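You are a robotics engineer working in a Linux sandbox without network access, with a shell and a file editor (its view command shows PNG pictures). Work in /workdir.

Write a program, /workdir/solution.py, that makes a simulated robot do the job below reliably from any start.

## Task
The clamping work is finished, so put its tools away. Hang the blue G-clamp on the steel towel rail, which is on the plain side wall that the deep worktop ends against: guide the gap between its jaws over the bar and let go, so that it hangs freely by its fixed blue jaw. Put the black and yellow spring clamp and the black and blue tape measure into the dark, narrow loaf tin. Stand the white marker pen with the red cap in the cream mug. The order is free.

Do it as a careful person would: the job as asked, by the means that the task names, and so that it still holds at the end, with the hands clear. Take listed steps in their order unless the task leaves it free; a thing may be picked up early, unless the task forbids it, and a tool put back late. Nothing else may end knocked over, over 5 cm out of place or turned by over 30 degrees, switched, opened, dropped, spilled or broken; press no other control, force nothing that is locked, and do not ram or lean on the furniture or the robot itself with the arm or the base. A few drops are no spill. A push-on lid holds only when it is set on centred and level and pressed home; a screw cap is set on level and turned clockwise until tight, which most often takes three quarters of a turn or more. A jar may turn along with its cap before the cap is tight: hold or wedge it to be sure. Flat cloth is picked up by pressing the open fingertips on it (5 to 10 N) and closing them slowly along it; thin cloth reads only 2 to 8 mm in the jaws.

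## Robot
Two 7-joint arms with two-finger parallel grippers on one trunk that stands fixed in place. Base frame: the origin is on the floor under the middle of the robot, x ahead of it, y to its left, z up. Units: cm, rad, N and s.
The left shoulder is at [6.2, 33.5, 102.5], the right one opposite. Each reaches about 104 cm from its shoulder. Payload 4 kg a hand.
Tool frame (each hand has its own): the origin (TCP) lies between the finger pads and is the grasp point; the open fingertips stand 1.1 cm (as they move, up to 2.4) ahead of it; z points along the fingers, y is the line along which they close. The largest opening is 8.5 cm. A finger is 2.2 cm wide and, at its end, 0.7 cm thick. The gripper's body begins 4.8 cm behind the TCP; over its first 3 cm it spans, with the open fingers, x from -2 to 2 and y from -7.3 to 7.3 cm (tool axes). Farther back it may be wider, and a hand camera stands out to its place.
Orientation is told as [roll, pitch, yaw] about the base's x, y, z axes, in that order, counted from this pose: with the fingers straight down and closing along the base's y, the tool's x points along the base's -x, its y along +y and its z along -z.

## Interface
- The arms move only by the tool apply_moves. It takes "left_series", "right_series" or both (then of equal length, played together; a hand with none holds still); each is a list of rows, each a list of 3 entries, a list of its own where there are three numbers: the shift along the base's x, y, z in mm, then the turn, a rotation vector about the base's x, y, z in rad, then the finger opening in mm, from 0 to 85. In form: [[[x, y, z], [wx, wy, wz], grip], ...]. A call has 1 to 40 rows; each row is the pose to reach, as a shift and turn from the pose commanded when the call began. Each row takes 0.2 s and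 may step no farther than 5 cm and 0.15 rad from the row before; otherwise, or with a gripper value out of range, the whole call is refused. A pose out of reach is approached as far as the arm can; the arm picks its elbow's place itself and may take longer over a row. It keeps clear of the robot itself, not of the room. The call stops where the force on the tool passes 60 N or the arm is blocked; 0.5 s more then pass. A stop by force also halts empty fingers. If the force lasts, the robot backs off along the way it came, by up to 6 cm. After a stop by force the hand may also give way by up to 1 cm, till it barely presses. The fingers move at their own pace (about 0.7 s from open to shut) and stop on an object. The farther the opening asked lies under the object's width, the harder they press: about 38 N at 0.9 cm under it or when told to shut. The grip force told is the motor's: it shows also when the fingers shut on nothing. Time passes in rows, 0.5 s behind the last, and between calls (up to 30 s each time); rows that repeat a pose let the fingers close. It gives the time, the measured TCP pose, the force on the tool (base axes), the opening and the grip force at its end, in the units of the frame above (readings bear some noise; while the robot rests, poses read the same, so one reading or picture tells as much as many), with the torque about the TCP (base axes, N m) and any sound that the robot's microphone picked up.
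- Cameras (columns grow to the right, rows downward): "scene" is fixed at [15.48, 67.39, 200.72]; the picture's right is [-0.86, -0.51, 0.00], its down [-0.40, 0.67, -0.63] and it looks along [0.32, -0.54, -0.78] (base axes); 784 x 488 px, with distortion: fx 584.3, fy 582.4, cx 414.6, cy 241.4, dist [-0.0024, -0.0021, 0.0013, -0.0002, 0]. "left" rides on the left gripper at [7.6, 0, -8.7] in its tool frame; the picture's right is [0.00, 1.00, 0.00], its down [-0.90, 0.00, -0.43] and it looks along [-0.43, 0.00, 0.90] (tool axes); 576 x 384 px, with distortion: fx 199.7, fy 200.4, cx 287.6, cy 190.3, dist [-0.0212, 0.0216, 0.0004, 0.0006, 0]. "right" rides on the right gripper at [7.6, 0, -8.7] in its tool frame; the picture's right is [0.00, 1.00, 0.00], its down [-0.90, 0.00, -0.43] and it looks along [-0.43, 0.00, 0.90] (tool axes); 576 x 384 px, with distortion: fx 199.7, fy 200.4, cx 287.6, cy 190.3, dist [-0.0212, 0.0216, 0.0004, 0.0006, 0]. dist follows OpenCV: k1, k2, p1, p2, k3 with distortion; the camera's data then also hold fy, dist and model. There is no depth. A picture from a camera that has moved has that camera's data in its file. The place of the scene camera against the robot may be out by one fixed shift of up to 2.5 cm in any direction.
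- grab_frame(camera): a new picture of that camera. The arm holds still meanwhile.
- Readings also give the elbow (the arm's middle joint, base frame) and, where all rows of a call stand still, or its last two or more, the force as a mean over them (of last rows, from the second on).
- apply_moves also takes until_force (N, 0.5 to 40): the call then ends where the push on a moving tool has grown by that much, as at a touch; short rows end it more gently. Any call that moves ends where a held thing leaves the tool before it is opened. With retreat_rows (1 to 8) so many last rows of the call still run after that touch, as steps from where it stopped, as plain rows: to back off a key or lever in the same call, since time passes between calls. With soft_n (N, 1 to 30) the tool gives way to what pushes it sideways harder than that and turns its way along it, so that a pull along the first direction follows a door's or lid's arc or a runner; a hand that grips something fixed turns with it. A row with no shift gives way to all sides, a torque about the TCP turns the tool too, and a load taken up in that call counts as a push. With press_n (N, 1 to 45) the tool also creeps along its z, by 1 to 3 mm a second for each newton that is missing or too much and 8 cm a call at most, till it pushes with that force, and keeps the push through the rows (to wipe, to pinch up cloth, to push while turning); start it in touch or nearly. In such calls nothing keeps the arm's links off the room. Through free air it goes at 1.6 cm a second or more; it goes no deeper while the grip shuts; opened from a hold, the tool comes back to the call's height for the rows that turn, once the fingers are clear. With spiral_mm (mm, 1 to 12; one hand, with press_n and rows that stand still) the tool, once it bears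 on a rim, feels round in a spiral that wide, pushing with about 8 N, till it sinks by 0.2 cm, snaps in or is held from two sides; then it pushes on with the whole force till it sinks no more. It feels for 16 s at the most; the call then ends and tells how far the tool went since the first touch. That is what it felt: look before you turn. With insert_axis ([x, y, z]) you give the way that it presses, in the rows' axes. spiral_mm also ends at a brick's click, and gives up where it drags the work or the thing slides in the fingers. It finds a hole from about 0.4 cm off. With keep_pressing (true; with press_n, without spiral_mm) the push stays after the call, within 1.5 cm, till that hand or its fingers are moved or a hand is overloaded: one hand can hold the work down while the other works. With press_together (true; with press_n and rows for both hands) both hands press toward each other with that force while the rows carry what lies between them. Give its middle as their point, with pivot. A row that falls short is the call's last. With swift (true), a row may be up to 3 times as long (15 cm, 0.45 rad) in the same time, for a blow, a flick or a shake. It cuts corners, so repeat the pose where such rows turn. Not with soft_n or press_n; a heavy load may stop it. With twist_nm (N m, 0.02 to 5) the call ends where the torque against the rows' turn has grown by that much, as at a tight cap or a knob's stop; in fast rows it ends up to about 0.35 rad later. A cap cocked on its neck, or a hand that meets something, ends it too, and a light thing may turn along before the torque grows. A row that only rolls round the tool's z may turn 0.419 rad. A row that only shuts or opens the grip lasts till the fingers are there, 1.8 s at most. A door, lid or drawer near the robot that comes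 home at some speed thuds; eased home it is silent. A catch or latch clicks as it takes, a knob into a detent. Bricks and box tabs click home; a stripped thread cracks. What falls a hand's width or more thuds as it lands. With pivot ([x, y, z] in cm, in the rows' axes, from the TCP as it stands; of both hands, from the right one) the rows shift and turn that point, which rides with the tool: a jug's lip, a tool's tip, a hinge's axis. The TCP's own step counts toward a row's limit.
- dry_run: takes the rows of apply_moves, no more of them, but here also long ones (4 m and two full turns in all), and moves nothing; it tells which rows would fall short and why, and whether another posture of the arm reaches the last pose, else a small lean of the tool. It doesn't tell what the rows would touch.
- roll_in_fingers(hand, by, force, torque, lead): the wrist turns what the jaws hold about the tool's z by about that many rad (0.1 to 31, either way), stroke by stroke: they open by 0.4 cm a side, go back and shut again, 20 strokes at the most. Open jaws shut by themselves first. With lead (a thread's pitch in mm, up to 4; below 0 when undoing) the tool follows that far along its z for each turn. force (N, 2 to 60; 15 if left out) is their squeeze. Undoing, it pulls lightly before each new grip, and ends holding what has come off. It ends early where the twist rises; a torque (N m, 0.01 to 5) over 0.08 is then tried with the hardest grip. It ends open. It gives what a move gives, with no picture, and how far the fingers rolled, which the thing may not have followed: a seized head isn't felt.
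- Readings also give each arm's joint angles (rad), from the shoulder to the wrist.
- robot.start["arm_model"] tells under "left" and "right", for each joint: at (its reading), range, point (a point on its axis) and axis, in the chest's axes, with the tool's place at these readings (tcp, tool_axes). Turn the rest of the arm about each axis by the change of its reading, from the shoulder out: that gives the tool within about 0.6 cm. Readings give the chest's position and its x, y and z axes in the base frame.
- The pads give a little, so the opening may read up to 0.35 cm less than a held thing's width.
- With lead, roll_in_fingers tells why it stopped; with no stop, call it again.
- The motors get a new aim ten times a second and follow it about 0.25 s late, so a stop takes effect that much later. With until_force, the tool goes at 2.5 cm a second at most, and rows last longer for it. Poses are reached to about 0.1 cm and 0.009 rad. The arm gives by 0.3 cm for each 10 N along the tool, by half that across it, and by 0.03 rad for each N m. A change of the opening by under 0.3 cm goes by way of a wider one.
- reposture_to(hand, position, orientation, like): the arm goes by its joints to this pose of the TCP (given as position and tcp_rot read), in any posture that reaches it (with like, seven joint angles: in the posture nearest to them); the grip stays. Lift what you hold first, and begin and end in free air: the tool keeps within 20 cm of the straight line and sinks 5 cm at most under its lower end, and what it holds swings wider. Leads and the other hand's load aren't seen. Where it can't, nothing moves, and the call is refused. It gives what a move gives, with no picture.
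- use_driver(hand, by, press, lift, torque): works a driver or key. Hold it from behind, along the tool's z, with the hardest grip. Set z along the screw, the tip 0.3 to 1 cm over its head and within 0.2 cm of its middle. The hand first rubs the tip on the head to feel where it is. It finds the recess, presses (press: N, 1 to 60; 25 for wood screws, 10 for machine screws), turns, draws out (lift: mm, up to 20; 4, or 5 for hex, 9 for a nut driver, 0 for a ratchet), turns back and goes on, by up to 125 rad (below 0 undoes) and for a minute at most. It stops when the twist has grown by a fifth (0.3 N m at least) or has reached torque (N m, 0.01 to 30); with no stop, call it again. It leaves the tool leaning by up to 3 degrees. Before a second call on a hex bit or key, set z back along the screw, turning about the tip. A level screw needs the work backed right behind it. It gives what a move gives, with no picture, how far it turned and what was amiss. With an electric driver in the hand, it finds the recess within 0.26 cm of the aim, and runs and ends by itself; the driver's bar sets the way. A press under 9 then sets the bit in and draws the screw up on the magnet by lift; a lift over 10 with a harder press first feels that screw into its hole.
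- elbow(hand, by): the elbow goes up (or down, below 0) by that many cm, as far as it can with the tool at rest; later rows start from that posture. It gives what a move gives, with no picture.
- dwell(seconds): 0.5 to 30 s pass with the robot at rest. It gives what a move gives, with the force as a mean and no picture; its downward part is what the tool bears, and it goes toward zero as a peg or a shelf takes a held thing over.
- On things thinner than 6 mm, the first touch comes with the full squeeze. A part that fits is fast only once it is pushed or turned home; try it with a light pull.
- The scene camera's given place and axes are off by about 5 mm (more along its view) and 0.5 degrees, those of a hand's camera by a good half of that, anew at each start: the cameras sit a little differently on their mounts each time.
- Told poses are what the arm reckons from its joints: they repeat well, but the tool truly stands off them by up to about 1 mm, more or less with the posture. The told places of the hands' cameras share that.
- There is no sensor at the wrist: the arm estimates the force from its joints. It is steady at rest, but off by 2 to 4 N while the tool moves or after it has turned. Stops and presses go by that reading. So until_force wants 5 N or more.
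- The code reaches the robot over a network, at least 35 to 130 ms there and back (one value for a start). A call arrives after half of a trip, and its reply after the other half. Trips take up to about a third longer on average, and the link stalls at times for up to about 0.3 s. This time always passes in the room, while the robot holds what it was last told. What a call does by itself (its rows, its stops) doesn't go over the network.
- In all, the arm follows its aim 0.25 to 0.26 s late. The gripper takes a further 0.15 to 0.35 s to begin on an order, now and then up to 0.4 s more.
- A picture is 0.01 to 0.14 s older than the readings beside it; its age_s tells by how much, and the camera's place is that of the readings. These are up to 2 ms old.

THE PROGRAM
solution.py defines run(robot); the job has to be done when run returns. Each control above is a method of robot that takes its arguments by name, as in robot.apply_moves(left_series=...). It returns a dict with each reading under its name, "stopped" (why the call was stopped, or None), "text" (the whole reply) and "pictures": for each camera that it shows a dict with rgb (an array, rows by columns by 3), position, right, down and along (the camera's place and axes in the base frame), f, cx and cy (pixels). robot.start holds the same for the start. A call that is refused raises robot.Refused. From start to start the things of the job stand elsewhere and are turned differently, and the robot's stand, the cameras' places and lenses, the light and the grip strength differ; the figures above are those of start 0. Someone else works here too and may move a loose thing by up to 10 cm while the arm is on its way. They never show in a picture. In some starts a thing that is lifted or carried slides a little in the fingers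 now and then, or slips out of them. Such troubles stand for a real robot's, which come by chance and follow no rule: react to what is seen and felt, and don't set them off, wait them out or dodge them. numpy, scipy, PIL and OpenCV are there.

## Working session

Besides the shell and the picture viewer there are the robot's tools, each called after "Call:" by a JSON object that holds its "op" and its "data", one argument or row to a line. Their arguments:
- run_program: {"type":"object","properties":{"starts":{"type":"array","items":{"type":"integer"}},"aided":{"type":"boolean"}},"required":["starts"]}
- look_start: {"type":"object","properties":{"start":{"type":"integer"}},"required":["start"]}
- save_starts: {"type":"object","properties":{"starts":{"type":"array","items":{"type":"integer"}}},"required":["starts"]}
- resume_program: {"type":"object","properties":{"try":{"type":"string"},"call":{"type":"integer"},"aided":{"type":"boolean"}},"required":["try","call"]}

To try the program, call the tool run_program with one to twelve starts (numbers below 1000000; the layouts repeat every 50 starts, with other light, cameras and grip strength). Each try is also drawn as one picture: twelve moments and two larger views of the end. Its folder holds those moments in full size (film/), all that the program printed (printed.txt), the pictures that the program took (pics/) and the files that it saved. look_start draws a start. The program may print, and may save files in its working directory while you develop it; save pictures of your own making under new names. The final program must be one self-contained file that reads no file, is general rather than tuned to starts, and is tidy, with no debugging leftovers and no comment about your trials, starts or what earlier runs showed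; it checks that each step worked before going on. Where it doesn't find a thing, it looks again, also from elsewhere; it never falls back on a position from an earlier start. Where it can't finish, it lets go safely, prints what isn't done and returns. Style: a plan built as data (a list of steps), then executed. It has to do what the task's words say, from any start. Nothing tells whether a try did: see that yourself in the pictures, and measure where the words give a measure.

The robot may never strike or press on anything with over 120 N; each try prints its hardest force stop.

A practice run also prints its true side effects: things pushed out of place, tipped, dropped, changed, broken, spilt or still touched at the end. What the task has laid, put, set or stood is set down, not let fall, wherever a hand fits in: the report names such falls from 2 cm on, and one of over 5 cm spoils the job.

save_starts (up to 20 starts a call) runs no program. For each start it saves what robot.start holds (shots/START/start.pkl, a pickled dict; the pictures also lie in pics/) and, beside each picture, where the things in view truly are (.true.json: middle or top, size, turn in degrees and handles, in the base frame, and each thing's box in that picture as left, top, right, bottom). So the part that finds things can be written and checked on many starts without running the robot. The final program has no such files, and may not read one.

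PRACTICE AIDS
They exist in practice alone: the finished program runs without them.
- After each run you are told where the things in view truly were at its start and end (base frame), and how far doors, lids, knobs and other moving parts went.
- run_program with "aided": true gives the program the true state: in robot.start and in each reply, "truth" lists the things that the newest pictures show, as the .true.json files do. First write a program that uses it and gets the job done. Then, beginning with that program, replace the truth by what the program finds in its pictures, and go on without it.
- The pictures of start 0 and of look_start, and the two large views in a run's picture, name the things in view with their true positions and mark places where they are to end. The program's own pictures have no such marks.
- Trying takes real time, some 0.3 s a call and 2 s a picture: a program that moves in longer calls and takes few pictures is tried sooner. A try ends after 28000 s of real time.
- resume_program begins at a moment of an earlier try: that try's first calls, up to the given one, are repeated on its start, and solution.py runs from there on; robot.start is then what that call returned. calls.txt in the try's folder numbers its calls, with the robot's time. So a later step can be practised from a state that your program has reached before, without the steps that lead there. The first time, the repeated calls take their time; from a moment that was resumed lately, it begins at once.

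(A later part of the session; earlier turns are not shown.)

```bash
cd /workdir && cp -r src src_022 && wc -l src/*.py && cat build.sh && ls runs | tail -15
```

```text
   205 src/a_geometry.py
   161 src/b_robot.py
   154 src/c_shapes.py
   227 src/d_vision.py
    81 src/e_rail.py
   130 src/f_rig.py
   179 src/g_scene.py
   490 src/h_planner.py
   134 src/i_eyes.py
   398 src/j_job.py
  2159 total
#!/bin/bash
cd /workdir; cat src/*.py > solution.py
[ "$1" = dev ] && cat dev_hooks.py >> solution.py
[ -n "$2" ] && cat "$2" >> solution.py
python -c "import ast;ast.parse(open('solution.py').read())" && wc -l solution.py
021_start26
021_start27
021_start30
022_start10
022_start18
022_start19
022_start20
022_start21
022_start22
022_start24
022_start26
022_start27
022_start30
022_start32
022_start33
```

```bash
cd /workdir && cat src/j_job.py
```

```text
# ------------------------------------------------------------------ the job

TOUCH = 9.0
ATTEMPTS = 5
RAIL_LOOKS = [(48, (0, 0.8, 0.6)), (34, (0.3, 1, 0.1)), (32, (-0.3, 0.5, 1)), (36, (-0.3, 1, 0.4)), (36, (0.3, 0.7, 0.8))]
HOME_LOOKS = {RAIL: [(0.8, 1, 0.3), (-0.8, 1, 0.3)], TIN: [(0, 0, 1), (0.3, 0.2, 1)], MUG: [(0.4, 0, 1), (-0.4, 0, 1)]}
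# How far beyond its reckoned place of rest a load is lowered, and how far before it a touch is taken for that place.
LANDINGS = {RAIL: (1.5, 1.3), TIN: (0.7, 1.5), MUG: (1.2, 2.5), SPARE_PLACE: (2.0, 5.0)}
SQUARE = np.array([(x, y, 0) for x in (-1, 0, 1) for y in (-1, 0, 1)], float)


class Job:
    """Carries out the steps of the plan."""

    def __init__(self, robot):
        self.rig, self.scene = Rig(robot), Scene()
        self.planner, self.eyes = Planner(self.rig, self.scene), Eyes(self.rig, self.scene)
        self.ways_out = {hand: [] for hand in HANDS}
        self.rough, self.landings = {}, []

    def carry_out(self, step):
        """Tries a step until it works, and tells whether it did."""
        for _ in range(ATTEMPTS):
            try:
                for hand in HANDS:
                    self.withdraw(hand)
                step.action(self, *step.subjects)
                return True
            except Exception as setback:
                print(f"{step.title}: {setback}")
                if isinstance(setback, Dropped):
                    self.scene.last_seen[setback.name] = setback.pose
                if isinstance(setback, DeadEnd):
                    break
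        return False

    # Moving

    def is_near(self, stroke):
        distance, angle = apart(self.rig.tool(stroke.hand), stroke.keys[0])
        return distance < 4 and angle < 0.25 and abs(self.rig.joints(stroke.hand) - stroke.posture).max() < 0.4

    def go(self, stroke):
        """Brings a hand to the beginning of a stroke."""
        if self.is_near(stroke):
            if max(np.array(apart(self.rig.tool(stroke.hand), stroke.keys[0])) * [1, 15]) > 0.3:
                self.rig.slide(stroke.hand, stroke.keys[:1])
            return
        route = self.planner.route(stroke.hand, stroke.posture)
        if route is None:
            raise Setback(f"no free way was found for the {stroke.hand} arm")
        self.rig.swing(stroke.hand, route, stroke.keys[0])

    def park(self, hand):
        """Parks an arm, and first the other one if that is in its way."""
        if self.planner.route(hand, PARKED) is None:
            self.go(self.planner.parked[other(hand)])
        self.go(self.planner.parked[hand])

    def open_free_hands(self):
        for hand in HANDS:
            if hand not in self.rig.loads:
                self.rig.set_grip(hand, WIDE_OPEN)

    def feel(self, hand, pose, leeway=0.5, step=1.0, touch=TOUCH):
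        """Moves in where it may touch, noting the way out; a touch is welcome only within leeway of the pose."""
        self.ways_out[hand].insert(0, self.rig.tool(hand))
        touched = self.rig.slide(hand, [pose], step, touch)
        short = apart(self.rig.tool(hand), pose)[0]
        if touched and short > leeway:
            raise Setback(f"the {hand} hand met something {short:.1f} cm before its aim")
        return touched

    def withdraw(self, hand):
        """Takes a hand's way out; if that is cut short, its end is kept for one more try."""
        way = self.ways_out[hand]
        if way:
            self.ways_out[hand] = way[1:][-1:]
            self.rig.slide(hand, way, step=1.5)
            self.ways_out[hand] = []

    def view(self, points, distance, direction, leeway=np.pi, **options):
        """Takes a picture of the points with the hand that is best placed for it, an empty one if possible."""
        self.open_free_hands()
        strokes = [self.planner.viewpoint(hand, points, distance, direction, leeway) for hand in HANDS]
        burdens = {hand: 0.8 + 0.4 * SHAPES[load.name].weight for hand, load in self.rig.loads.items()}
        stroke = min(filter(None, strokes), key=lambda stroke: stroke.cost + burdens.get(stroke.hand, 0), default=None)
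        if stroke:
            self.go(stroke)
            return self.rig.look(stroke.hand, **options)

    # Finding things

    def survey(self):
        """Gets a rough idea of the room from the scene camera, with the arms in two places."""
        for _ in range(2):
            picture = self.rig.look("scene")
            self.eyes.scan(picture, WITHIN_REACH)
            if self.scene.rail is None:
                self.eyes.add_rail_view(picture, afresh=True)
            self.stand_clear()
        self.rough = dict(self.scene.poses)

    def look_round(self):
        """Seeks the rail with the hands' cameras, from the middle of the room outward."""
        for heading in np.radians([-60, -110, -20, 60, 110, 20]):
            outward = turn(Z, heading)
            points = carry(shift(30, 0, 110) @ outward @ shift(55 * X), 15 * SQUARE)
            picture = self.view(points, 55, 0.8 * Z - outward[:3, 0], masking_loads=True)
            if picture and self.eyes.add_rail_view(picture, afresh=True):
                return
        raise Setback("the rail was not seen in any direction")

    def locate_rail(self):
        """Fixes the rail from three near views."""
        if not self.eyes.rail_views:
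            self.look_round()
        good = 0
        for distance, direction in RAIL_LOOKS:
            picture = self.view(self.scene.landmarks(RAIL), distance, self.scene.rail[:3, :3] @ direction, masking_loads=True)
            if picture and self.eyes.add_rail_view(picture, afresh=good < 2):
                good += 1
            if good == 3:
                self.scene.doubted.discard(RAIL)
                return
        self.eyes.rail_views = []
        raise Setback("the hands' cameras did not bear out the place of the rail")

    def locate(self, name):
        """Fixes a resting thing from above, searching for it if it is not where it was thought to be."""
        if name == RAIL:
            return self.locate_rail()
        for looks, place in enumerate(self.search_places(name)):
            if name in self.scene.poses:
                picture = self.view(self.scene.landmarks(name), 32, Z, leeway=0.6)
            else:
                picture = self.view(np.r_[place, WORKTOP] + 12 * SQUARE, 42, Z)
            if picture is None:
                continue
            if name in self.scene.poses and self.eyes.spot(name, picture).match < SURE:
                self.scene.forget(name)
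            self.eyes.scan(picture, place + 28 * SQUARE[:, :2])
            if name in self.eyes.refresh(picture, whole=max(0.85 - 0.08 * looks, 0.55)):
                return
        raise DeadEnd(f"the {name} was not found")

    def search_places(self, name):
        """Where to look for a thing: where it is thought to be, else ever farther from where it was last seen."""
        known = [self.scene.last_seen[name]] if name in self.scene.last_seen else list(self.scene.poses.values())
        origin = np.mean([pose[:2, 3] for pose in known] or [(60, 0)], axis=0)
        places = sorted([origin, *WITHIN_REACH], key=lambda place: (not self.scene.on_worktop(place), np.linalg.norm(place - origin)))
        if name not in self.scene.poses:
            self.eyes.scan(self.rig.look("scene"), WITHIN_REACH)
        for _ in range(8):
            yield self.scene.poses[name][:2, 3] if name in self.scene.poses else places.pop(0)

    def check_place(self, name, pictures, tolerance):
        """Makes sure that a thing still rests where it did, with the scene camera if the pictures do not show it."""
        stays = self.eyes.confirm(name, pictures, tolerance)
        if stays is None:
            stays = self.eyes.confirm(name, [self.rig.look("scene")], 2.2)
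        if stays is False:
            self.scene.doubted.add(name)
            raise Setback(f"the {name} is no longer where it was")

    def locate_things(self):
        """Fixes every thing with a hand's camera, and learns from that how far the scene camera is out."""
        self.scene.doubted |= set(SEEK_ORDER)
        for name in sorted(SEEK_ORDER, key=lambda name: (name not in self.scene.poses, name != TIN)):
            if name in self.scene.doubted:
                self.locate(name)
            errors = [self.scene.poses[each][:3, 3] - pose[:3, 3] for each, pose in self.rough.items()
                      if each in self.scene.poses and each not in self.scene.doubted]
            if len(errors) > 2:
                self.rig.scene_shift = np.median(errors, axis=0) * [1, 1, 0]

    # Taking hold

    def hover(self, name, home):
        """Brings a hand over a thing and looks, until the planned grasp fits what it sees."""
        for _ in range(4):
            stroke, hold = self.planner.pick(name, home)
            planned = self.scene.poses[name]
            self.park(other(stroke.hand))
            self.go(stroke)
            picture = self.rig.look(stroke.hand)
            self.eyes.refresh(picture, reach=35)
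            sighting = self.eyes.spot(name, picture)
            if sighting.match < SURE or sighting.visible < 0.5:
                self.locate(name)
                continue
            self.scene.move(name, sighting.pose)
            stroke.keys = sighting.pose @ inverse(planned) @ stroke.keys
            if displacement(SHAPES[name], planned, sighting.pose) < 2 and self.planner.still_clear(stroke, name):
                return stroke, hold
        raise Setback(f"the {name} was never where the hand had aimed")

    def pinch(self, stroke, name):
        """Shuts the fingers, and opens them again if they do not stop at the thing's width."""
        self.rig.set_grip(stroke.hand, 0.0)
        width = self.rig.opening(stroke.hand)
        if not -0.75 < width - stroke.width < 0.6:
            self.rig.set_grip(stroke.hand, stroke.opening)
            raise Setback(f"the fingers shut to {width:.1f} cm where the {name} should be {stroke.width:.1f} cm wide")
        return width

    def fetch(self, name, home):
        """Picks a thing up from the worktop."""
        self.scene.doubted.add(name)
        self.open_free_hands()
        stroke, hold = self.hover(name, home)
        hand, (_, near, grasp, *rising, high) = stroke.hand, stroke.keys
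        self.rig.set_grip(hand, stroke.opening)
        self.feel(hand, near)
        self.check_place(name, [self.rig.look(hand)], 1.0)
        self.planner.tried_holds[name].append((hold, stroke.width))
        self.feel(hand, grasp, leeway=0.7, step=0.4)
        width = self.pinch(stroke, name)
        self.scene.spare_places[name] = self.scene.poses.pop(name)
        self.rig.loads[hand] = Load(name, hold)
        self.ways_out[hand] = [high]
        self.rig.slide(hand, rising, step=1.0)
        if abs(self.rig.opening(hand) - width) > 0.45:
            self.rig.slide(hand, rising[::-1] + [grasp], 1.0, TOUCH)
            del self.rig.loads[hand]
            self.rig.set_grip(hand, stroke.opening)
            raise Setback(f"the {name} turned in the fingers and was laid down again")
        self.withdraw(hand)

    def hand_over(self, giving, taking, hold):
        """Passes a thing to the other hand, for a grasp that suits its home."""
        giver, taker = giving.hand, taking.hand
        name, planned = self.rig.loads[giver].name, taking.keys[1] @ hold
        self.open_free_hands()
        self.go(giving)
        self.go(taking)
        self.eyes.fit_load(giver, [self.rig.look(hand) for hand in HANDS])
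        if displacement(SHAPES[name], planned, self.rig.held(giver)) > 3:
            raise Setback(f"the {name} has shifted in the fingers")
        before, grasp = self.rig.held(giver) @ inverse(planned) @ taking.keys
        self.rig.set_grip(taker, taking.opening)
        self.feel(taker, before)
        self.feel(taker, grasp, leeway=0.8)
        self.pinch(taking, name)
        self.rig.loads = {taker: Load(name, hold)}
        self.ways_out = {taker: [], giver: [giving.keys[1]]}
        self.rig.set_grip(giver, giving.opening)
        self.withdraw(giver)

    # Putting down

    def plan_delivery(self, home):
        """The stroke that takes the load home, after passing it between the hands where that is better."""
        for passes_left in (2, 1, 0):
            hand, = self.rig.loads
            self.park(other(hand))
            self.eyes.fit_load(hand, [self.rig.look(hand)])
            stroke = self.planner.place(hand, home)
            limit = stroke.cost if stroke else np.inf
            passing = self.planner.handover(hand, home, limit, last=passes_left == 1) if passes_left and limit > HANDOVER_COST + 1.5 else None
            if not passing:
                break
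            self.hand_over(*passing)
        if not stroke:
            raise DeadEnd(f"the {hand} hand has no way to the {home} in this grasp")
        return stroke

    def post_watcher(self, stroke, home):
        """Has the free hand look across the plane in which the load can slip, at the load and its home."""
        watcher, load = other(stroke.hand), self.rig.loads[stroke.hand]
        points = np.vstack([carry(self.rig.held(stroke.hand), SHAPES[load.name].middles[::2]), self.scene.landmarks(home)])
        across = stroke.keys[0][:3, 1] * [1, 1, 0]
        across *= np.sign(across @ (self.rig.arms[watcher].shoulder - points.mean(axis=0)))
        self.open_free_hands()
        post = self.planner.viewpoint(watcher, points, 36, across + 0.9 * Z, beside=stroke)
        if post:
            self.go(post)

    def line_up(self, stroke, home):
        """Brings the load before its home and corrects its aim by what the cameras show there."""
        hand = stroke.hand
        self.go(stroke)
        if home in SHAPES:
            self.post_watcher(stroke, home)
        for _ in range(4):
            pictures = [self.rig.look(each) for each in HANDS]
            self.eyes.fit_load(hand, pictures)
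            if home in SHAPES:
                self.check_place(home, pictures, 1.2)
            stroke = self.planner.place(hand, home, stroke)
            if not stroke:
                raise Setback(f"the {hand} hand has no way to the {home} any more")
            arrived = self.is_near(stroke)
            self.go(stroke)
            if arrived:
                return stroke
        raise Setback("the load kept shifting in the fingers")

    def let_go(self, stroke, home):
        """Lowers the load until it is borne, opens the fingers and draws the hand back."""
        hand, (_, entry, low, rest, back, away) = stroke.hand, stroke.keys
        name, (beyond, early) = self.rig.loads[hand].name, LANDINGS[home]
        early += 0.6 * self.landings.count(name) * (home != RAIL)
        self.landings.append(name)
        self.scene.doubted.add(home)
        self.feel(hand, entry)
        self.feel(hand, low)
        borne = self.feel(hand, shift(-beyond * Z) @ rest, leeway=beyond + early, step=0.2, touch=6.0)
        if home == RAIL and not borne:
            raise Setback("the rail did not take the clamp's weight")
        if home in SHAPES:
            self.check_place(home, [self.rig.look(each) for each in HANDS], 2.0)
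        self.scene.doubted.discard(home)
        self.scene.poses[name] = self.scene.last_seen[name] = self.rig.held(hand)
        self.scene.homes[name] = home
        del self.rig.loads[hand]
        self.ways_out[hand] = [self.rig.tool(hand) @ inverse(rest) @ back, away]
        self.rig.set_grip(hand, stroke.opening)
        self.withdraw(hand)

    def deliver(self, home):
        self.let_go(self.line_up(self.plan_delivery(home), home), home)

    def is_home(self, name, home):
        """Looks whether a thing that was last seen near its home is there, from a second side if need be."""
        frame = self.scene.rail if home == RAIL else self.scene.poses[home]
        if name in self.scene.last_seen and cdist([self.scene.last_seen[name][:2, 3]], self.scene.landmarks(home)[:, :2]).min() < 11:
            for direction in HOME_LOOKS[home]:
                points = self.scene.landmarks(name if home == RAIL and name in self.scene.poses else home)
                picture = self.view(points, 30, frame[:3, :3] @ direction)
                if self.eyes.at_home(name, home, picture or self.rig.look("scene")):
                    return True
        self.scene.forget(name)
        return False

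    # The steps of the plan

    def put_away(self, name, home):
        if home in self.scene.doubted or (home in SHAPES and home not in self.scene.poses):
            self.locate(home)
        if not self.rig.loads:
            if (name in self.scene.homes or name not in self.scene.poses) and self.is_home(name, home):
                return
            if name in self.scene.doubted or name not in self.scene.poses:
                self.locate(name)
            self.fetch(name, home)
        self.deliver(home)
        if not self.is_home(name, home):
            raise Setback(f"the pictures do not show the {name} at the {home}")

    def empty_hands(self):
        """Sets down what is still held, where it was taken from."""
        for name in [load.name for load in self.rig.loads.values()]:
            self.deliver(SPARE_PLACE)
            self.scene.forget(name)

    def stand_clear(self):
        for hand in HANDS:
            self.park(hand)


@dataclass
class Step:
    title: str
    action: callable
    subjects: tuple = ()


PLAN = [
    Step("survey the room", Job.survey),
    Step("locate the towel rail", Job.locate_rail),
    Step("locate the things on the worktop", Job.locate_things),
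    Step("hang the G-clamp on the towel rail", Job.put_away, (G_CLAMP, RAIL)),
    Step("put the spring clamp into the loaf tin", Job.put_away, (SPRING_CLAMP, TIN)),
    Step("put the tape measure into the loaf tin", Job.put_away, (TAPE, TIN)),
    Step("stand the marker pen in the mug", Job.put_away, (MARKER, MUG)),
    Step("take the hands clear", Job.stand_clear),
]
LET_GO_SAFELY = Step("set down what is held", Job.empty_hands)


def run(robot):
    job, waiting = Job(robot), PLAN
    for _ in range(3):
        failed = []
        for step in waiting:
            if not job.carry_out(step):
                failed.append(step)
                if not job.carry_out(LET_GO_SAFELY):
                    print("Not done:", "; ".join(each.title for each in [LET_GO_SAFELY] + waiting[waiting.index(step):]))
                    return
        if not failed:
            print("All the tools are put away.")
            return
        waiting = [step for step in PLAN if step in failed or step is PLAN[-1]]
    print("Not done:", "; ".join(step.title for step in failed))
```

```bash
cd /workdir && cat src/h_planner.py
```

```text
# ------------------------------------------------------------------ planning

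PARKED = np.array([0, -0.25, 0, 1.25, 0, 1.85, 1.6])
PLAY = 2.0
HANDOVER_COST = 2.5
EASY_SQUEEZE = 13.0


def opening_for(width):
    """How far the fingers open to take or release something so wide."""
    return np.minimum(width + PLAY, WIDE_OPEN)


@dataclass
class Grasps:
    """Tool poses in a thing's frame, with the width that each pinches."""
    tools: np.ndarray
    widths: np.ndarray
    costs: np.ndarray

    def __getitem__(self, index):
        return Grasps(self.tools[index], self.widths[index], self.costs[index])

    @property
    def openings(self):
        return opening_for(self.widths)

    def strain(self, shape, poses):
        """Cost of the squeeze that keeps the thing from turning in each grasp; the poses broadcast against the grasps.

        Flat pads resist a turn in the thing's own plane far better than one out of it.
        """
        pads = self.tools[:, :3, 3] + (fingertip(self.widths) - 1.2)[:, None] * self.tools[:, :3, 2]
        x, y, _ = (shape.balance - pads).T * shape.weight / EASY_SQUEEZE
        up = np.moveaxis(poses[..., 2, :3], -1, 0)
        return (x * x + y * y) * up[2] ** 2 + (0.3 * (x * up[1] - y * up[0])) ** 2

    def pull(self, shape, poses):
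        """Cost of the share of the thing's weight that draws it out toward the fingertips."""
        down = -(poses[..., 2, :3] * self.tools[:, :3, 2]).sum(axis=-1)
        return shape.weight * np.maximum(down - 0.3, 0)

    def frailty(self, shape):
        """Cost of carrying a heavy thing by a narrow part, which tends to roll between the pads."""
        return 0.12 * (shape.weight / self.widths) ** 2


def site_grasps(shape):
    """Every approach to every site that keeps the open hand off the thing, with each one's bite."""
    angle, flip = combinations(np.radians(np.arange(0, 360, 12)), [0, np.pi])
    rows = []
    for site in shape.sites:
        frame = facing(site.point, Z if abs(site.closing[2]) < 0.5 else X, site.closing) @ turn(Z, -np.pi / 2)
        tools = frame @ turn(Y, angle) @ turn(Z, flip) @ shift(0, 0, site.bite - fingertip(site.width))
        balls = np.vstack([finger_balls(opening_for(site.width)), HAND_BODY])
        free = clearance(tools[:, None] @ shift(-np.arange(0, 6, 0.7)[:, None] * Z), balls, shape.solids(np.eye(4))).min(axis=1)
        rows += [(tool, site.width, site.cost + 0.5 * max(0.6 - room, 0), site.bite) for tool, room in zip(tools, free) if room > 0.15]
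    tools, widths, costs, bites = map(np.array, zip(*rows))
    return Grasps(tools, widths, costs), bites


def hand_gaps(first, second):
    """Clearance between two hands on one thing, for each pair of their grasps."""
    a, b = ([carry_balls(tool, hand_balls(opening)) for tool, opening in zip(each.tools, each.openings)] for each in (first, second))
    starts, b = np.cumsum([0] + [len(balls) for balls in b[:-1]]), np.vstack(b)
    return np.array([np.minimum.reduceat(Cluster(balls).distance(b[:, :3]) - b[:, 3], starts) for balls in a])


def cheapest_path(nodes, costs, true_cost):
    """The nodes on the cheapest way from the first to the second; only edges that come into question are worked out."""
    checked = set()
    for _ in range(1500):
        before, path = dijkstra(costs, indices=0, return_predecessors=True)[1], [1]
        while path[0] > 0:
            path.insert(0, before[path[0]])
        if path[0] < 0:
            break
        unchecked = sorted(set(zip(path, path[1:])) - checked, key=min)
        if not unchecked:
            return nodes[path]
        a, b = unchecked[0]
        costs[a, b] = costs[b, a] = true_cost(nodes[a], nodes[b])
        checked |= {(a, b), (b, a)}
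    return None


@dataclass
class Stroke:
    """Straight moves of one hand through its key poses, begun in a given posture."""
    hand: str
    keys: np.ndarray
    posture: np.ndarray
    width: float
    cost: float = 0.0
    index: int = 0

    @property
    def opening(self):
        return opening_for(self.width)


@dataclass
class Options:
    """Many possible strokes: their costs so far, the widths that they pinch, and a way to get their key poses."""
    costs: np.ndarray
    widths: np.ndarray
    keys: callable


class Planner:
    """Chooses grasps, places, viewpoints and ways that the arms can reach without touching anything."""

    def __init__(self, rig, scene):
        self.rig, self.scene = rig, scene
        self.random = np.random.default_rng(0)
        self.site_grasps = {name: site_grasps(shape) for name, shape in SHAPES.items() if shape.sites}
        self.onward, self.tried_holds = {}, {name: [] for name in SHAPES}
        self.waypoints = {hand: PARKED[None] for hand in HANDS}
        self.parked = {hand: Stroke(hand, arm.chain(PARKED[None])[2], PARKED, WIDE_OPEN) for hand, arm in rig.arms.items()}

    def _usual_room(self, hand):
        """The room as it is while the other arm is parked."""
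        return self.scene.room() + [Cluster(self.sweep(self.parked[other(hand)]) + [0, 0, 0, 3])]

    def _present_room(self, hand):
        return self.scene.room() + [Cluster(self.rig.cluster(other(hand)).balls + [0, 0, 0, 3])]

    def _mount(self, hand):
        return Box(shift(self.rig.arms[hand].shoulder - 10 * Z), (7, 7, 18))

    def _postures(self, hand, keys, solids, origin=None):
        """For each series of tool poses, the cost of the best way to hold the arm, and its first posture.

        origin is the posture that a load is carried from or to, if that is not the present one.
        """
        arm = self.rig.arms[hand]
        q = arm.postures(keys.reshape(-1, 4, 4)).reshape(keys.shape[:2] + (-1, 7))
        links = arm.links(arm.chain(q[:, :, :len(arm.SWIVELS)])[0])
        room = np.tile(gap(links, arm.RADII, solids, care=8.0).min(axis=1), 4)
        margin = arm.margin(q).min(axis=1)
        jump = abs(np.diff(q, axis=1)).max(axis=(1, 3), initial=0)
        change = abs(q[:, 0] - (self.rig.joints(hand) if origin is None else origin))
        toil = 0.12 if origin is not None or hand in self.rig.loads else 0.03
        costs = (0.3 * np.tile(arm.SWIVELS, 4) ** 2 + 0.4 * np.sqrt(change.max(axis=-1)) + toil * change.sum(axis=-1)
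                 + 2 * np.maximum(0.45 - margin, 0) + 0.1 * (8 - room) + 0.3 * jump)
        costs[(margin < 0.12) | (room < 2) | (jump > 1.0)] = np.inf
        best = costs.argmin(axis=1)
        return costs.min(axis=1), q[np.arange(len(q)), 0, best]

    def _rate(self, hand, options, solids, groups=None, room=None):
        """Total costs and postures of the options, worked out until each group's best is known."""
        arm, room = self.rig.arms[hand], room or self._usual_room(hand)
        groups = np.zeros(len(options.costs), int) if groups is None else groups
        waiting = np.argsort(options.costs)[:np.isfinite(options.costs).sum()]
        best, totals, postures = np.full(groups.max(initial=0) + 1, np.inf), np.full(len(groups), np.inf), {}
        for _ in range(60):
            batch, waiting = waiting[:250], waiting[250:]
            if not len(batch):
                break
            keys = options.keys(batch)
            steps = keys[:, :-1, None] + np.diff(keys, axis=1)[:, :, None] * np.arange(3)[:, None, None] / 3
            steps = np.concatenate([steps.reshape(len(keys), -1, 4, 4), keys[:, -1:]], axis=1)
            free = np.where(arm.slack(arm.wrists(keys)).min(axis=1) > 1.2, 1.5, -1.0)
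            for balls, against, spare, chosen in [(HAND_BODY, room + solids + [self._mount(hand)], 0.7, True)] + [
                    (finger_balls(opening_for(width)), self.scene.fittings() + solids, 0.0, options.widths[batch] == width)
                    for width in np.unique(options.widths[batch])]:
                chosen = chosen & (free > 0.2)
                free[chosen] = np.minimum(free[chosen], clearance(steps[chosen], balls, against, 2.2).min(axis=1) - spare)
            batch, keys, free = (each[free > 0.2] for each in (batch, keys, free))
            if len(batch):
                costs, q = self._postures(hand, keys, room + solids)
                totals[batch] = options.costs[batch] + costs + 0.6 * (1.5 - free) ** 2
                postures.update(zip(batch, q))
                np.minimum.at(best, groups[batch], totals[batch])
                waiting = waiting[options.costs[waiting] + 0.5 < best[groups[waiting]]]
        return totals, postures

    def _traced(self, hand, keys, q, solids):
        """The exact first posture, if the arm can follow the keys from it."""
        arm = self.rig.arms[hand]
        q, reached = arm.follow(q, keys[0], rounds=8)
        way = [q]
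        for pose in [pose for a, b in zip(keys, keys[1:]) for pose in between(a, b, 3.0, 0.15)]:
            q, arrived = arm.follow(q, pose)
            way.append(q)
            reached &= arrived
        places, _, poses = arm.chain(np.array(way))
        room = min(gap(arm.links(places), arm.RADII, solids).min(), arm.own_gap(places, poses, self.rig.burden(hand)).min())
        return way[0] if reached and arm.margin(np.array(way)).min() > 0.06 and room > 1 else None

    def _strokes(self, hand, options, totals, postures, room=None):
        """The rated options that bear a close check, best first."""
        for index in np.argsort(totals)[:min(25, np.isfinite(totals).sum())]:
            keys = options.keys(np.array([index]))[0]
            posture = self._traced(hand, keys, postures[index], room or self._usual_room(hand))
            if posture is not None:
                yield Stroke(hand, keys, posture, options.widths[index], totals[index], index)

    def _best(self, hand, options, solids, room):
        """The best of the options to which the arm has a way from where it is."""
        strokes = self._strokes(hand, options, *self._rate(hand, options, solids, room=room), room)
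        return next((stroke for stroke in islice(strokes, 7) if self.route(hand, stroke.posture, rounds=1) is not None), None)

    def _pinches(self, name):
        """Grasps from above with the fingertips just off the worktop: their tool poses, and how each holds the thing."""
        grasps, bites = self.site_grasps[name]
        tools = self.scene.poses[name] @ grasps.tools
        index, roll = combinations(np.flatnonzero((tools[:, 2, 2] < -0.55) & (abs(tools[:, 2, 1]) < 0.3)), np.radians(np.arange(-24, 25, 6)))
        grasps, tools = grasps[index], tools[index]
        points = tools[:, :3, 3] + (fingertip(grasps.widths) - bites[index])[:, None] * tools[:, :3, 2]
        faces = points[:, 2] + np.outer([-0.5, 0.5], grasps.widths * tools[:, 2, 1])
        tools = about(points, (roll - np.arcsin(tools[:, 2, 1]))[:, None] * unit(np.cross(tools[:, :3, 1], Z))) @ tools
        lowest = np.minimum(*[tools[:, 2, 3] + fingertip(opening) * tools[:, 2, 2] - 1.1 * abs(tools[:, 2, 0])
                              - (opening / 2 + 0.7) * abs(tools[:, 2, 1]) for opening in (grasps.widths, grasps.openings)])
        back = np.maximum(WORKTOP + 0.08 - lowest, 0) / -tools[:, 2, 2]
        tools, grasps.tools = (each @ shift(-back[:, None] * Z) for each in (tools, grasps.tools))
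        tips = tools[:, 2, 3] + fingertip(grasps.widths) * tools[:, 2, 2] + np.outer([-0.5, 0.5], grasps.widths * tools[:, 2, 1])
        bites = (faces - tips).min(axis=0) + 0.6 * abs(tools[:, 2, 0])
        grasps.costs += (1 + SHAPES[name].weight) * (np.maximum(0.7 - bites, 0) ** 2 + abs(roll)) + 0.5 * (1 + tools[:, 2, 2])
        for hold, width in self.tried_holds[name]:
            grasps.costs += 0.7 * (apart(grasps.tools, inverse(hold))[1] < 0.5) + 0.5 * (grasps.widths == width)
        return tools[bites > -0.3], grasps[bites > -0.3]

    def _pick_options(self, hand, name):
        """Strokes that pinch and lift a thing. Where its weight would twist it, it is first reared up on its far end."""
        pose, shape, arm = self.scene.poses[name], SHAPES[name], self.rig.arms[hand]
        tools, holds = self._pinches(name)
        index, rear = combinations(np.arange(len(tools)), np.radians([0, 40, 65]))
        useful = (rear == 0) | (holds.strain(shape, pose)[index] > 1.2)
        tools, holds, rear = tools[index[useful]], holds[index[useful]], rear[useful]
        pads = tools[:, :3, 3] + tools[:, :3, 2]
        axes = unit(np.cross(Z, carry(pose, np.array([shape.balance]))[0] - pads))
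        motions = np.stack([about(pads, share * rear[:, None] * axes) for share in (0, 1 / 3, 2 / 3, 1)], axis=1)
        sunk = WORKTOP - carry(motions @ pose, shape.corners[::3])[..., 2].min(axis=-1)
        rising = shift((sunk - sunk[:, :1])[..., None] * Z) @ motions @ tools[:, None]
        keys = np.stack([arm.eased(shift(12 * Z) @ tools), tools @ shift(-5 * Z), *np.moveaxis(rising, 1, 0),
                         shift(3 * Z) @ rising[:, -1], arm.eased(shift(12 * Z) @ rising[:, -1])], axis=1)
        holds.costs += holds.strain(shape, motions[:, -1] @ pose) + 0.8 * rear
        return Options(holds.costs, holds.widths, lambda batch: keys[batch]), holds

    def _risk(self, name, grasps, poses):
        """Cost of the chance that a thing turns in the fingers, or slides out where it would fall badly."""
        return grasps.strain(SHAPES[name], poses) + 1.3 * self.scene.exposure(poses) * grasps.pull(SHAPES[name], poses)

    def _place_options(self, hand, name, goals, grasps):
        """Every goal with every grasp: the way in, and then the hand drawn back."""
        arm, count = self.rig.arms[hand], len(grasps.costs)
        costs = goals.costs[:, None] + grasps.costs + self._risk(name, grasps, goals.ways[:, -1:])
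        costs += self.scene.exposure(goals.ways[:, -1:]) * grasps.frailty(SHAPES[name])
        costs[clearance(goals.ways[:, 0], SHAPES[name].balls, [self._mount(each) for each in HANDS]) < 1.5] = np.inf
        for key in (1, -1):
            costs[arm.slack(carry(goals.ways[:, key], arm.wrists(grasps.tools))) < 1.2] = np.inf
        costs[carry(goals.ways[:, -1], arm.wrists(grasps.tools))[..., 2] < WORKTOP + 8] = np.inf

        def keys(batch):
            tools = goals.ways[batch // count] @ grasps.tools[batch % count, None]
            tools[:, 0] = arm.eased(tools[:, 0])
            return np.concatenate([tools, tools[:, [-1, 0]] @ shift(-5 * Z)], axis=1)

        return Options(costs.ravel(), np.tile(grasps.widths, len(goals.costs)), keys)

    def _direct_costs(self, hand, name, goals, grasps, each=True):
        """What it costs to bring the thing home in each grasp, or in the most promising ones."""
        groups = np.tile(np.arange(len(grasps.costs)), len(goals.costs))
        options = self._place_options(hand, name, goals, grasps)
        totals = self._rate(hand, options, self.scene.solids(name), groups * each)[0]
        return totals.reshape(-1, len(grasps.costs)).min(axis=0, initial=np.inf)

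    def _passing_costs(self, name, grasps, onward):
        """What it costs to pass the thing from each grasp to each site grasp of the other hand, and go on."""
        gaps = hand_gaps(grasps, self.site_grasps[name][0])
        return np.where(gaps > 0.8, HANDOVER_COST + 0.5 * np.maximum(3 - gaps, 0) + onward, np.inf)

    def _onward_costs(self, hand, name, home):
        """What it costs a hand to bring the thing home from each site grasp: by itself, and with one more handover."""
        if (name, home) not in self.onward:
            grasps, goals = self.site_grasps[name][0], self.scene.goals(name, home)
            direct = {each: self._direct_costs(each, name, goals, grasps) for each in HANDS}
            self.onward[name, home] = {each: (
                direct[each], grasps.costs + self._passing_costs(name, grasps, direct[other(each)]).min(axis=1)) for each in HANDS}
        return self.onward[name, home][hand]

    def pick(self, name, home, hands=HANDS):
        """The best stroke to pick a thing up for its way home, and how the thing will then sit in the tool."""
        goals, solids, rated, found = self.scene.goals(name, home), self.scene.solids(name), [], []
        self.onward.clear()
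        for hand in hands:
            options, holds = self._pick_options(hand, name)
            holds.costs, postures = self._rate(hand, options, solids, np.arange(len(holds.costs)))
            rated.append((hand, options, holds, postures, np.argsort(holds.costs)[:min(120, np.isfinite(holds.costs).sum())]))
        for passing in (False, True):
            for hand, options, holds, postures, good in [each for each in rated if len(each[-1])]:
                totals = np.full(len(holds.costs), np.inf)
                if passing:
                    onward = np.minimum(*self._onward_costs(other(hand), name, home))
                    totals[good] = holds.costs[good] + self._passing_costs(name, holds[good], onward).min(axis=1)
                else:
                    totals[good] = self._direct_costs(hand, name, goals, holds[good], each=False)
                stroke = next(self._strokes(hand, options, totals, postures), None)
                if stroke:
                    found.append((stroke, inverse(holds.tools[stroke.index])))
            if any(stroke.cost < 2 * HANDOVER_COST for stroke, _ in found):
                break
        if not found:
            raise Setback(f"no grasp of the {name} leads to the {home}")
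        return min(found, key=lambda each: each[0].cost)

    def still_clear(self, stroke, name):
        """Whether a stroke still keeps the hand off everything but the named thing."""
        way = np.concatenate([between(a, b, 1.0, 0.1) for a, b in zip(stroke.keys, stroke.keys[1:])])
        balls = np.vstack([finger_balls(stroke.opening), HAND_BODY])
        return clearance(way, balls, self.scene.solids(name) + self.scene.fittings()).min() > 0

    def _present_grasp(self, hand):
        return Grasps(inverse(self.rig.loads[hand].pose)[None], np.array([self.rig.opening(hand)]), np.zeros(1))

    def place(self, hand, home, begun=None):
        """The best stroke that brings what the hand holds home, if there is one; a begun one is given up only for good reason."""
        name = self.rig.loads[hand].name
        options = self._place_options(hand, name, self.scene.goals(name, home), self._present_grasp(hand))
        if begun:
            options.costs[begun.index] -= 0.7
        return self._best(hand, options, self.scene.solids(name), self._present_room(hand))

    def handover(self, giver, home, limit, last):
        """Strokes of giver and taker, and the thing's pose in the taker's tool, if that costs under the limit.

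        Unless this is the last handover, it may be a step toward another.
        """
        name, taker = self.rig.loads[giver].name, other(giver)
        grasps, goals, found = self.site_grasps[name][0], self.scene.goals(name, home), []
        direct, indirect = self._onward_costs(taker, name, home)
        indirect = indirect + (np.inf if last else 0)
        costs = self._passing_costs(name, self._present_grasp(giver), np.minimum(direct, indirect))[0]
        for index in np.argsort(costs)[:min(14, (costs < limit).sum())]:
            options = self._place_options(taker, name, goals, grasps[[index]])
            placing = next(self._strokes(taker, options, *self._rate(taker, options, self.scene.solids(name))), None)
            if placing or np.isfinite(indirect[index]):
                strokes = self._meeting(giver, grasps[[index]], placing if direct[index] < indirect[index] else None)
                if strokes:
                    found.append((costs[index] + strokes[0].cost, *strokes, inverse(grasps.tools[index])))
            if len(found) == 6:
                break
        return min(found, key=lambda each: each[0])[1:] if found else None

    def _meeting_poses(self, present, final, count=12000):
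        """Random poses for a thing between the arms: any way up, as it is held now, or as it is to end."""
        spread = self.random.uniform(0, 1, (count, 1)) * self.random.normal(size=(2, count, 3))
        poses = spin(1.5 * spread[0]) @ present
        poses[::2] = turn(Z, self.random.uniform(0, 2 * np.pi, count // 2)) @ spin(0.6 * spread[0, ::2]) @ final
        poses[:, :3, 3] = self.random.uniform([36, -30, 108], [82, 30, 130], (count, 3))
        poses[1::6, :3, 3] = present[:3, 3] + 12 * spread[1, 1::6]
        return poses

    def _meeting(self, giver, taking, placing):
        """Strokes in which the giver offers its load and the taker grasps it, well placed for the stroke that follows."""
        name, taker, present = self.rig.loads[giver].name, other(giver), self.rig.held(giver)
        grasps = {giver: self._present_grasp(giver), taker: taking}
        origins = {giver: self.rig.joints(giver), taker: placing.posture if placing else None}
        poses = self._meeting_poses(present, placing.keys[3] @ inverse(taking.tools[0]) if placing else present)
        room, keys, postures = self.scene.room() + [self.scene.no_fly()], {}, {}
        distance, angle = apart(present, poses)
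        totals = 1.5 * self.scene.exposure(poses) + grasps[giver].frailty(SHAPES[name]) * (0.03 * distance + 0.8 * angle)
        for hand, backs in ((giver, [[0], [-8]]), (taker, [[-8], [0]])):
            arm, keys[hand] = self.rig.arms[hand], poses[:, None] @ grasps[hand].tools @ shift(backs * Z)
            wrists = arm.wrists(keys[hand])
            totals += 2 * self._risk(name, grasps[hand], poses) + 0.05 * np.maximum(15 - wrists[:, 0, 1] * np.sign(arm.shoulder[1]), 0)
            totals[(arm.slack(wrists).min(axis=1) < 4) | (wrists[:, 0, 2] < WORKTOP + 16)] = np.inf
        totals[clearance(poses, SHAPES[name].balls, room) < 4] = np.inf
        chosen = np.argsort(totals)[:400]
        for hand, origin in origins.items():
            costs, postures[hand] = self._postures(hand, keys[hand][chosen], room, origin)
            if origin is not None:
                tools = self.rig.arms[hand].chain(np.linspace(origin, postures[hand], 9))[2]
                costs += 0.4 * self._hazard(name, grasps[hand], tools).mean(axis=0)
            totals[chosen] += costs
        for i in np.argsort(totals[chosen])[:min(30, np.isfinite(totals[chosen]).sum())]:
            strokes = []
            for hand, grasp in grasps.items():
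                solids = room + [Cluster(self.rig.arms[other(hand)].balls(postures[other(hand)][i]) + [0, 0, 0, 4])]
                series = keys[hand][chosen[i]]
                posture = self._traced(hand, series, postures[hand][i], solids)
                if posture is not None and clearance(series, hand_balls(grasp.openings[0]), solids).min() > 2:
                    strokes.append(Stroke(hand, series, posture, grasp.widths[0], totals[chosen[i]]))
            if len(strokes) == 2:
                return strokes
        return None

    def sweep(self, stroke):
        """Balls around all that an arm passes through in a stroke."""
        arm, q, balls = self.rig.arms[stroke.hand], stroke.posture, []
        for key in stroke.keys:
            q = arm.follow(q, key, rounds=8)[0]
            balls += [arm.balls(q), carry_balls(key, hand_balls(stroke.opening))]
        return np.vstack(balls)

    def viewpoint(self, hand, points, distance, direction, leeway=np.pi, beside=None, count=5000):
        """A pose from which the hand's camera sees the points, from about the given distance and direction.

        leeway is the largest angle off that direction; beside is a stroke that the other arm is about to make.
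        """
        arm, middle, burden = self.rig.arms[hand], points.mean(axis=0), self.rig.burden(hand)
        wanted = unit(unit(direction) + self.random.normal(size=(count, 3)) * self.random.uniform(0, 0.7, (count, 1)))
        reach = self.random.uniform(0.9, 1.3, count) + self.random.exponential(0.15, count)
        cameras = facing(middle + wanted * distance * reach[:, None], -wanted, self.random.normal(size=(count, 3)))
        cameras = cameras @ spin(self.random.uniform([-0.55, -0.4, 0], [0.05, 0.4, 0], (count, 3)))
        tools = cameras @ inverse(CAMERA_IN_TOOL)
        rival = self.sweep(beside) if beside else self.rig.cluster(other(hand)).balls
        rays = unit(carry(inverse(cameras), points))
        seen = (abs(rays[..., 0]) < 1.25 * rays[..., 2]) & (abs(rays[..., 1]) < 0.85 * rays[..., 2])
        seen &= ~hidden(CAMERA_IN_TOOL[None, :3, 3], carry(inverse(tools), points), burden)
        seen &= ~hidden(cameras[:, :3, 3], points[None], rival[::2])
        askew = np.arccos(np.clip(wanted @ unit(direction), -1, 1))
        costs = 4 * (1 - seen.mean(axis=1)) + 1.5 * askew + 1.5 * reach + 0.3 * self._present_hazard(hand, tools)
        solids, room = self.scene.solids() + [self.scene.no_fly()], self._present_room(hand) + [Cluster(rival + [0, 0, 0, 7])]
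        costs[(seen.mean(axis=1) < 0.5) | (askew > leeway) | (arm.slack(arm.wrists(tools)) < 3)] = np.inf
        fair = np.flatnonzero(np.isfinite(costs))
        costs[fair[clearance(tools[fair], burden, room + solids) < 3]] = np.inf
        options = Options(costs, np.full(count, self.rig.opening(hand)), lambda batch: tools[batch, None])
        return self._best(hand, options, solids, room)

    def _hazard(self, name, grasp, tools):
        """How far each tool pose puts a held thing at risk; that counts most where it would fall badly."""
        shape, poses = SHAPES[name], tools @ inverse(grasp.tools[0])
        overtaxed = np.maximum(grasp.strain(shape, poses) - 1, 0)
        return 2 * overtaxed + 10 * self.scene.exposure(poses) * (overtaxed + grasp.pull(shape, poses))

    def _present_hazard(self, hand, tools):
        load = self.rig.loads.get(hand)
        return self._hazard(load.name, self._present_grasp(hand), tools) if load else np.zeros(tools.shape[:-2])

    def route(self, hand, goal, rounds=4):
        """Postures from the present one to the goal, between which the joints can go straight, if there are any."""
        arm, start, burden = self.rig.arms[hand], self.rig.joints(hand), self.rig.burden(hand)
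        solids = self.scene.room() + self.scene.solids() + [self.rig.cluster(other(hand))]

        def room(q):
            places, _, poses = arm.chain(q)
            return np.min([gap(arm.links(places), arm.RADII, solids) - 1, arm.own_gap(places, poses, burden),
                           clearance(poses, burden, solids + [self.scene.no_fly(), self._mount(hand)])], axis=0)

        def hazard(q):
            return self._present_hazard(hand, arm.chain(q)[2])

        ends = np.array([start, goal])
        tight = room(ends)[:, None] - 0.3

        def effort(a, b):
            """The length of a straight piece, weighted by its hazard; zero if it is blocked."""
            way = np.linspace(a, b, 3 + int(abs(b - a).sum() / 0.08))
            passable = (room(way) > np.minimum((tight + 8 * cdist(ends, way, "chebyshev")).min(axis=0), 3.0)).all()
            return passable * (np.linalg.norm(b - a) * (1 + hazard(way).mean()) + 0.3)

        if 0 < effort(start, goal) < np.linalg.norm(goal - start) + 0.5:
            return ends
        path = None
        for _ in range(rounds):
            samples = np.vstack([self.waypoints[hand], self._postures_near(hand, ends if path is None else path)])
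            samples = samples[(arm.margin(samples) > 0.15) & (room(samples) > 3.2)]
            nodes = np.vstack([ends if path is None else np.vstack([ends, path[1:-1]]),
                               samples[np.argsort(hazard(samples) // 3, kind="stable")[:170]]])
            hazards = sum(hazard(nodes + share * (nodes[:, None] - nodes)) for share in (0.1, 0.3, 0.5)) / 8
            path = cheapest_path(nodes, cdist(nodes, nodes) * (1 + hazards + hazards.T) + 0.3, effort)
            if path is not None:
                self.waypoints[hand] = np.vstack([path[1:-1], self.waypoints[hand][:25]])
                if hazard(np.linspace(path[:-1], path[1:], 12)).max() < 3:
                    break
        return path

    def _postures_near(self, hand, way, count=900):
        """Random postures about a way: drawn toward the open air, to just above its start or to just above and short of its end.

        Half of them hold a load the same way up as at the end.
        """
        arm, legs = self.rig.arms[hand], self.random.integers(len(way) - 1, size=count)
        samples = way[legs] + (way[legs + 1] - way[legs]) * self.random.uniform(-0.4, 1.4, (count, 1)).clip(0, 1)
        samples += self.random.normal(size=samples.shape) * self.random.uniform(0, 0.9, (count, 1)) ** 2
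        poses = arm.chain(samples)[2]
        open_air = self.random.normal(arm.shoulder * [1, 0.6, 1] + [35, 0, 35], 14, (count, 3))
        poses[:, :3, 3] += self.random.uniform(-0.3, 1, (count, 1)).clip(0) * (open_air - poses[:, :3, 3])
        first, last = arm.chain(way[[0, -1]])[2]
        if hand in self.rig.loads:
            up = poses[::2, :3, :3] @ last[2, :3]
            poses[::2] = about(poses[::2, :3, 3], unit(np.cross(up, Z)) * np.arccos(up[:, 2:].clip(-1, 1))) @ poses[::2]
        poses[::5, :3, 3] = self.random.normal(first[:3, 3] + 9 * Z, 4, (count // 5, 3))
        poses[1::10] = shift(self.random.normal(8 * Z, 4, (count // 10, 3))) @ last @ shift(self.random.uniform(-20, 6, (count // 10, 1)).clip(max=0) * Z)
        samples[1::10] = way[-1]
        return arm.follow(samples, poses)[0]
```

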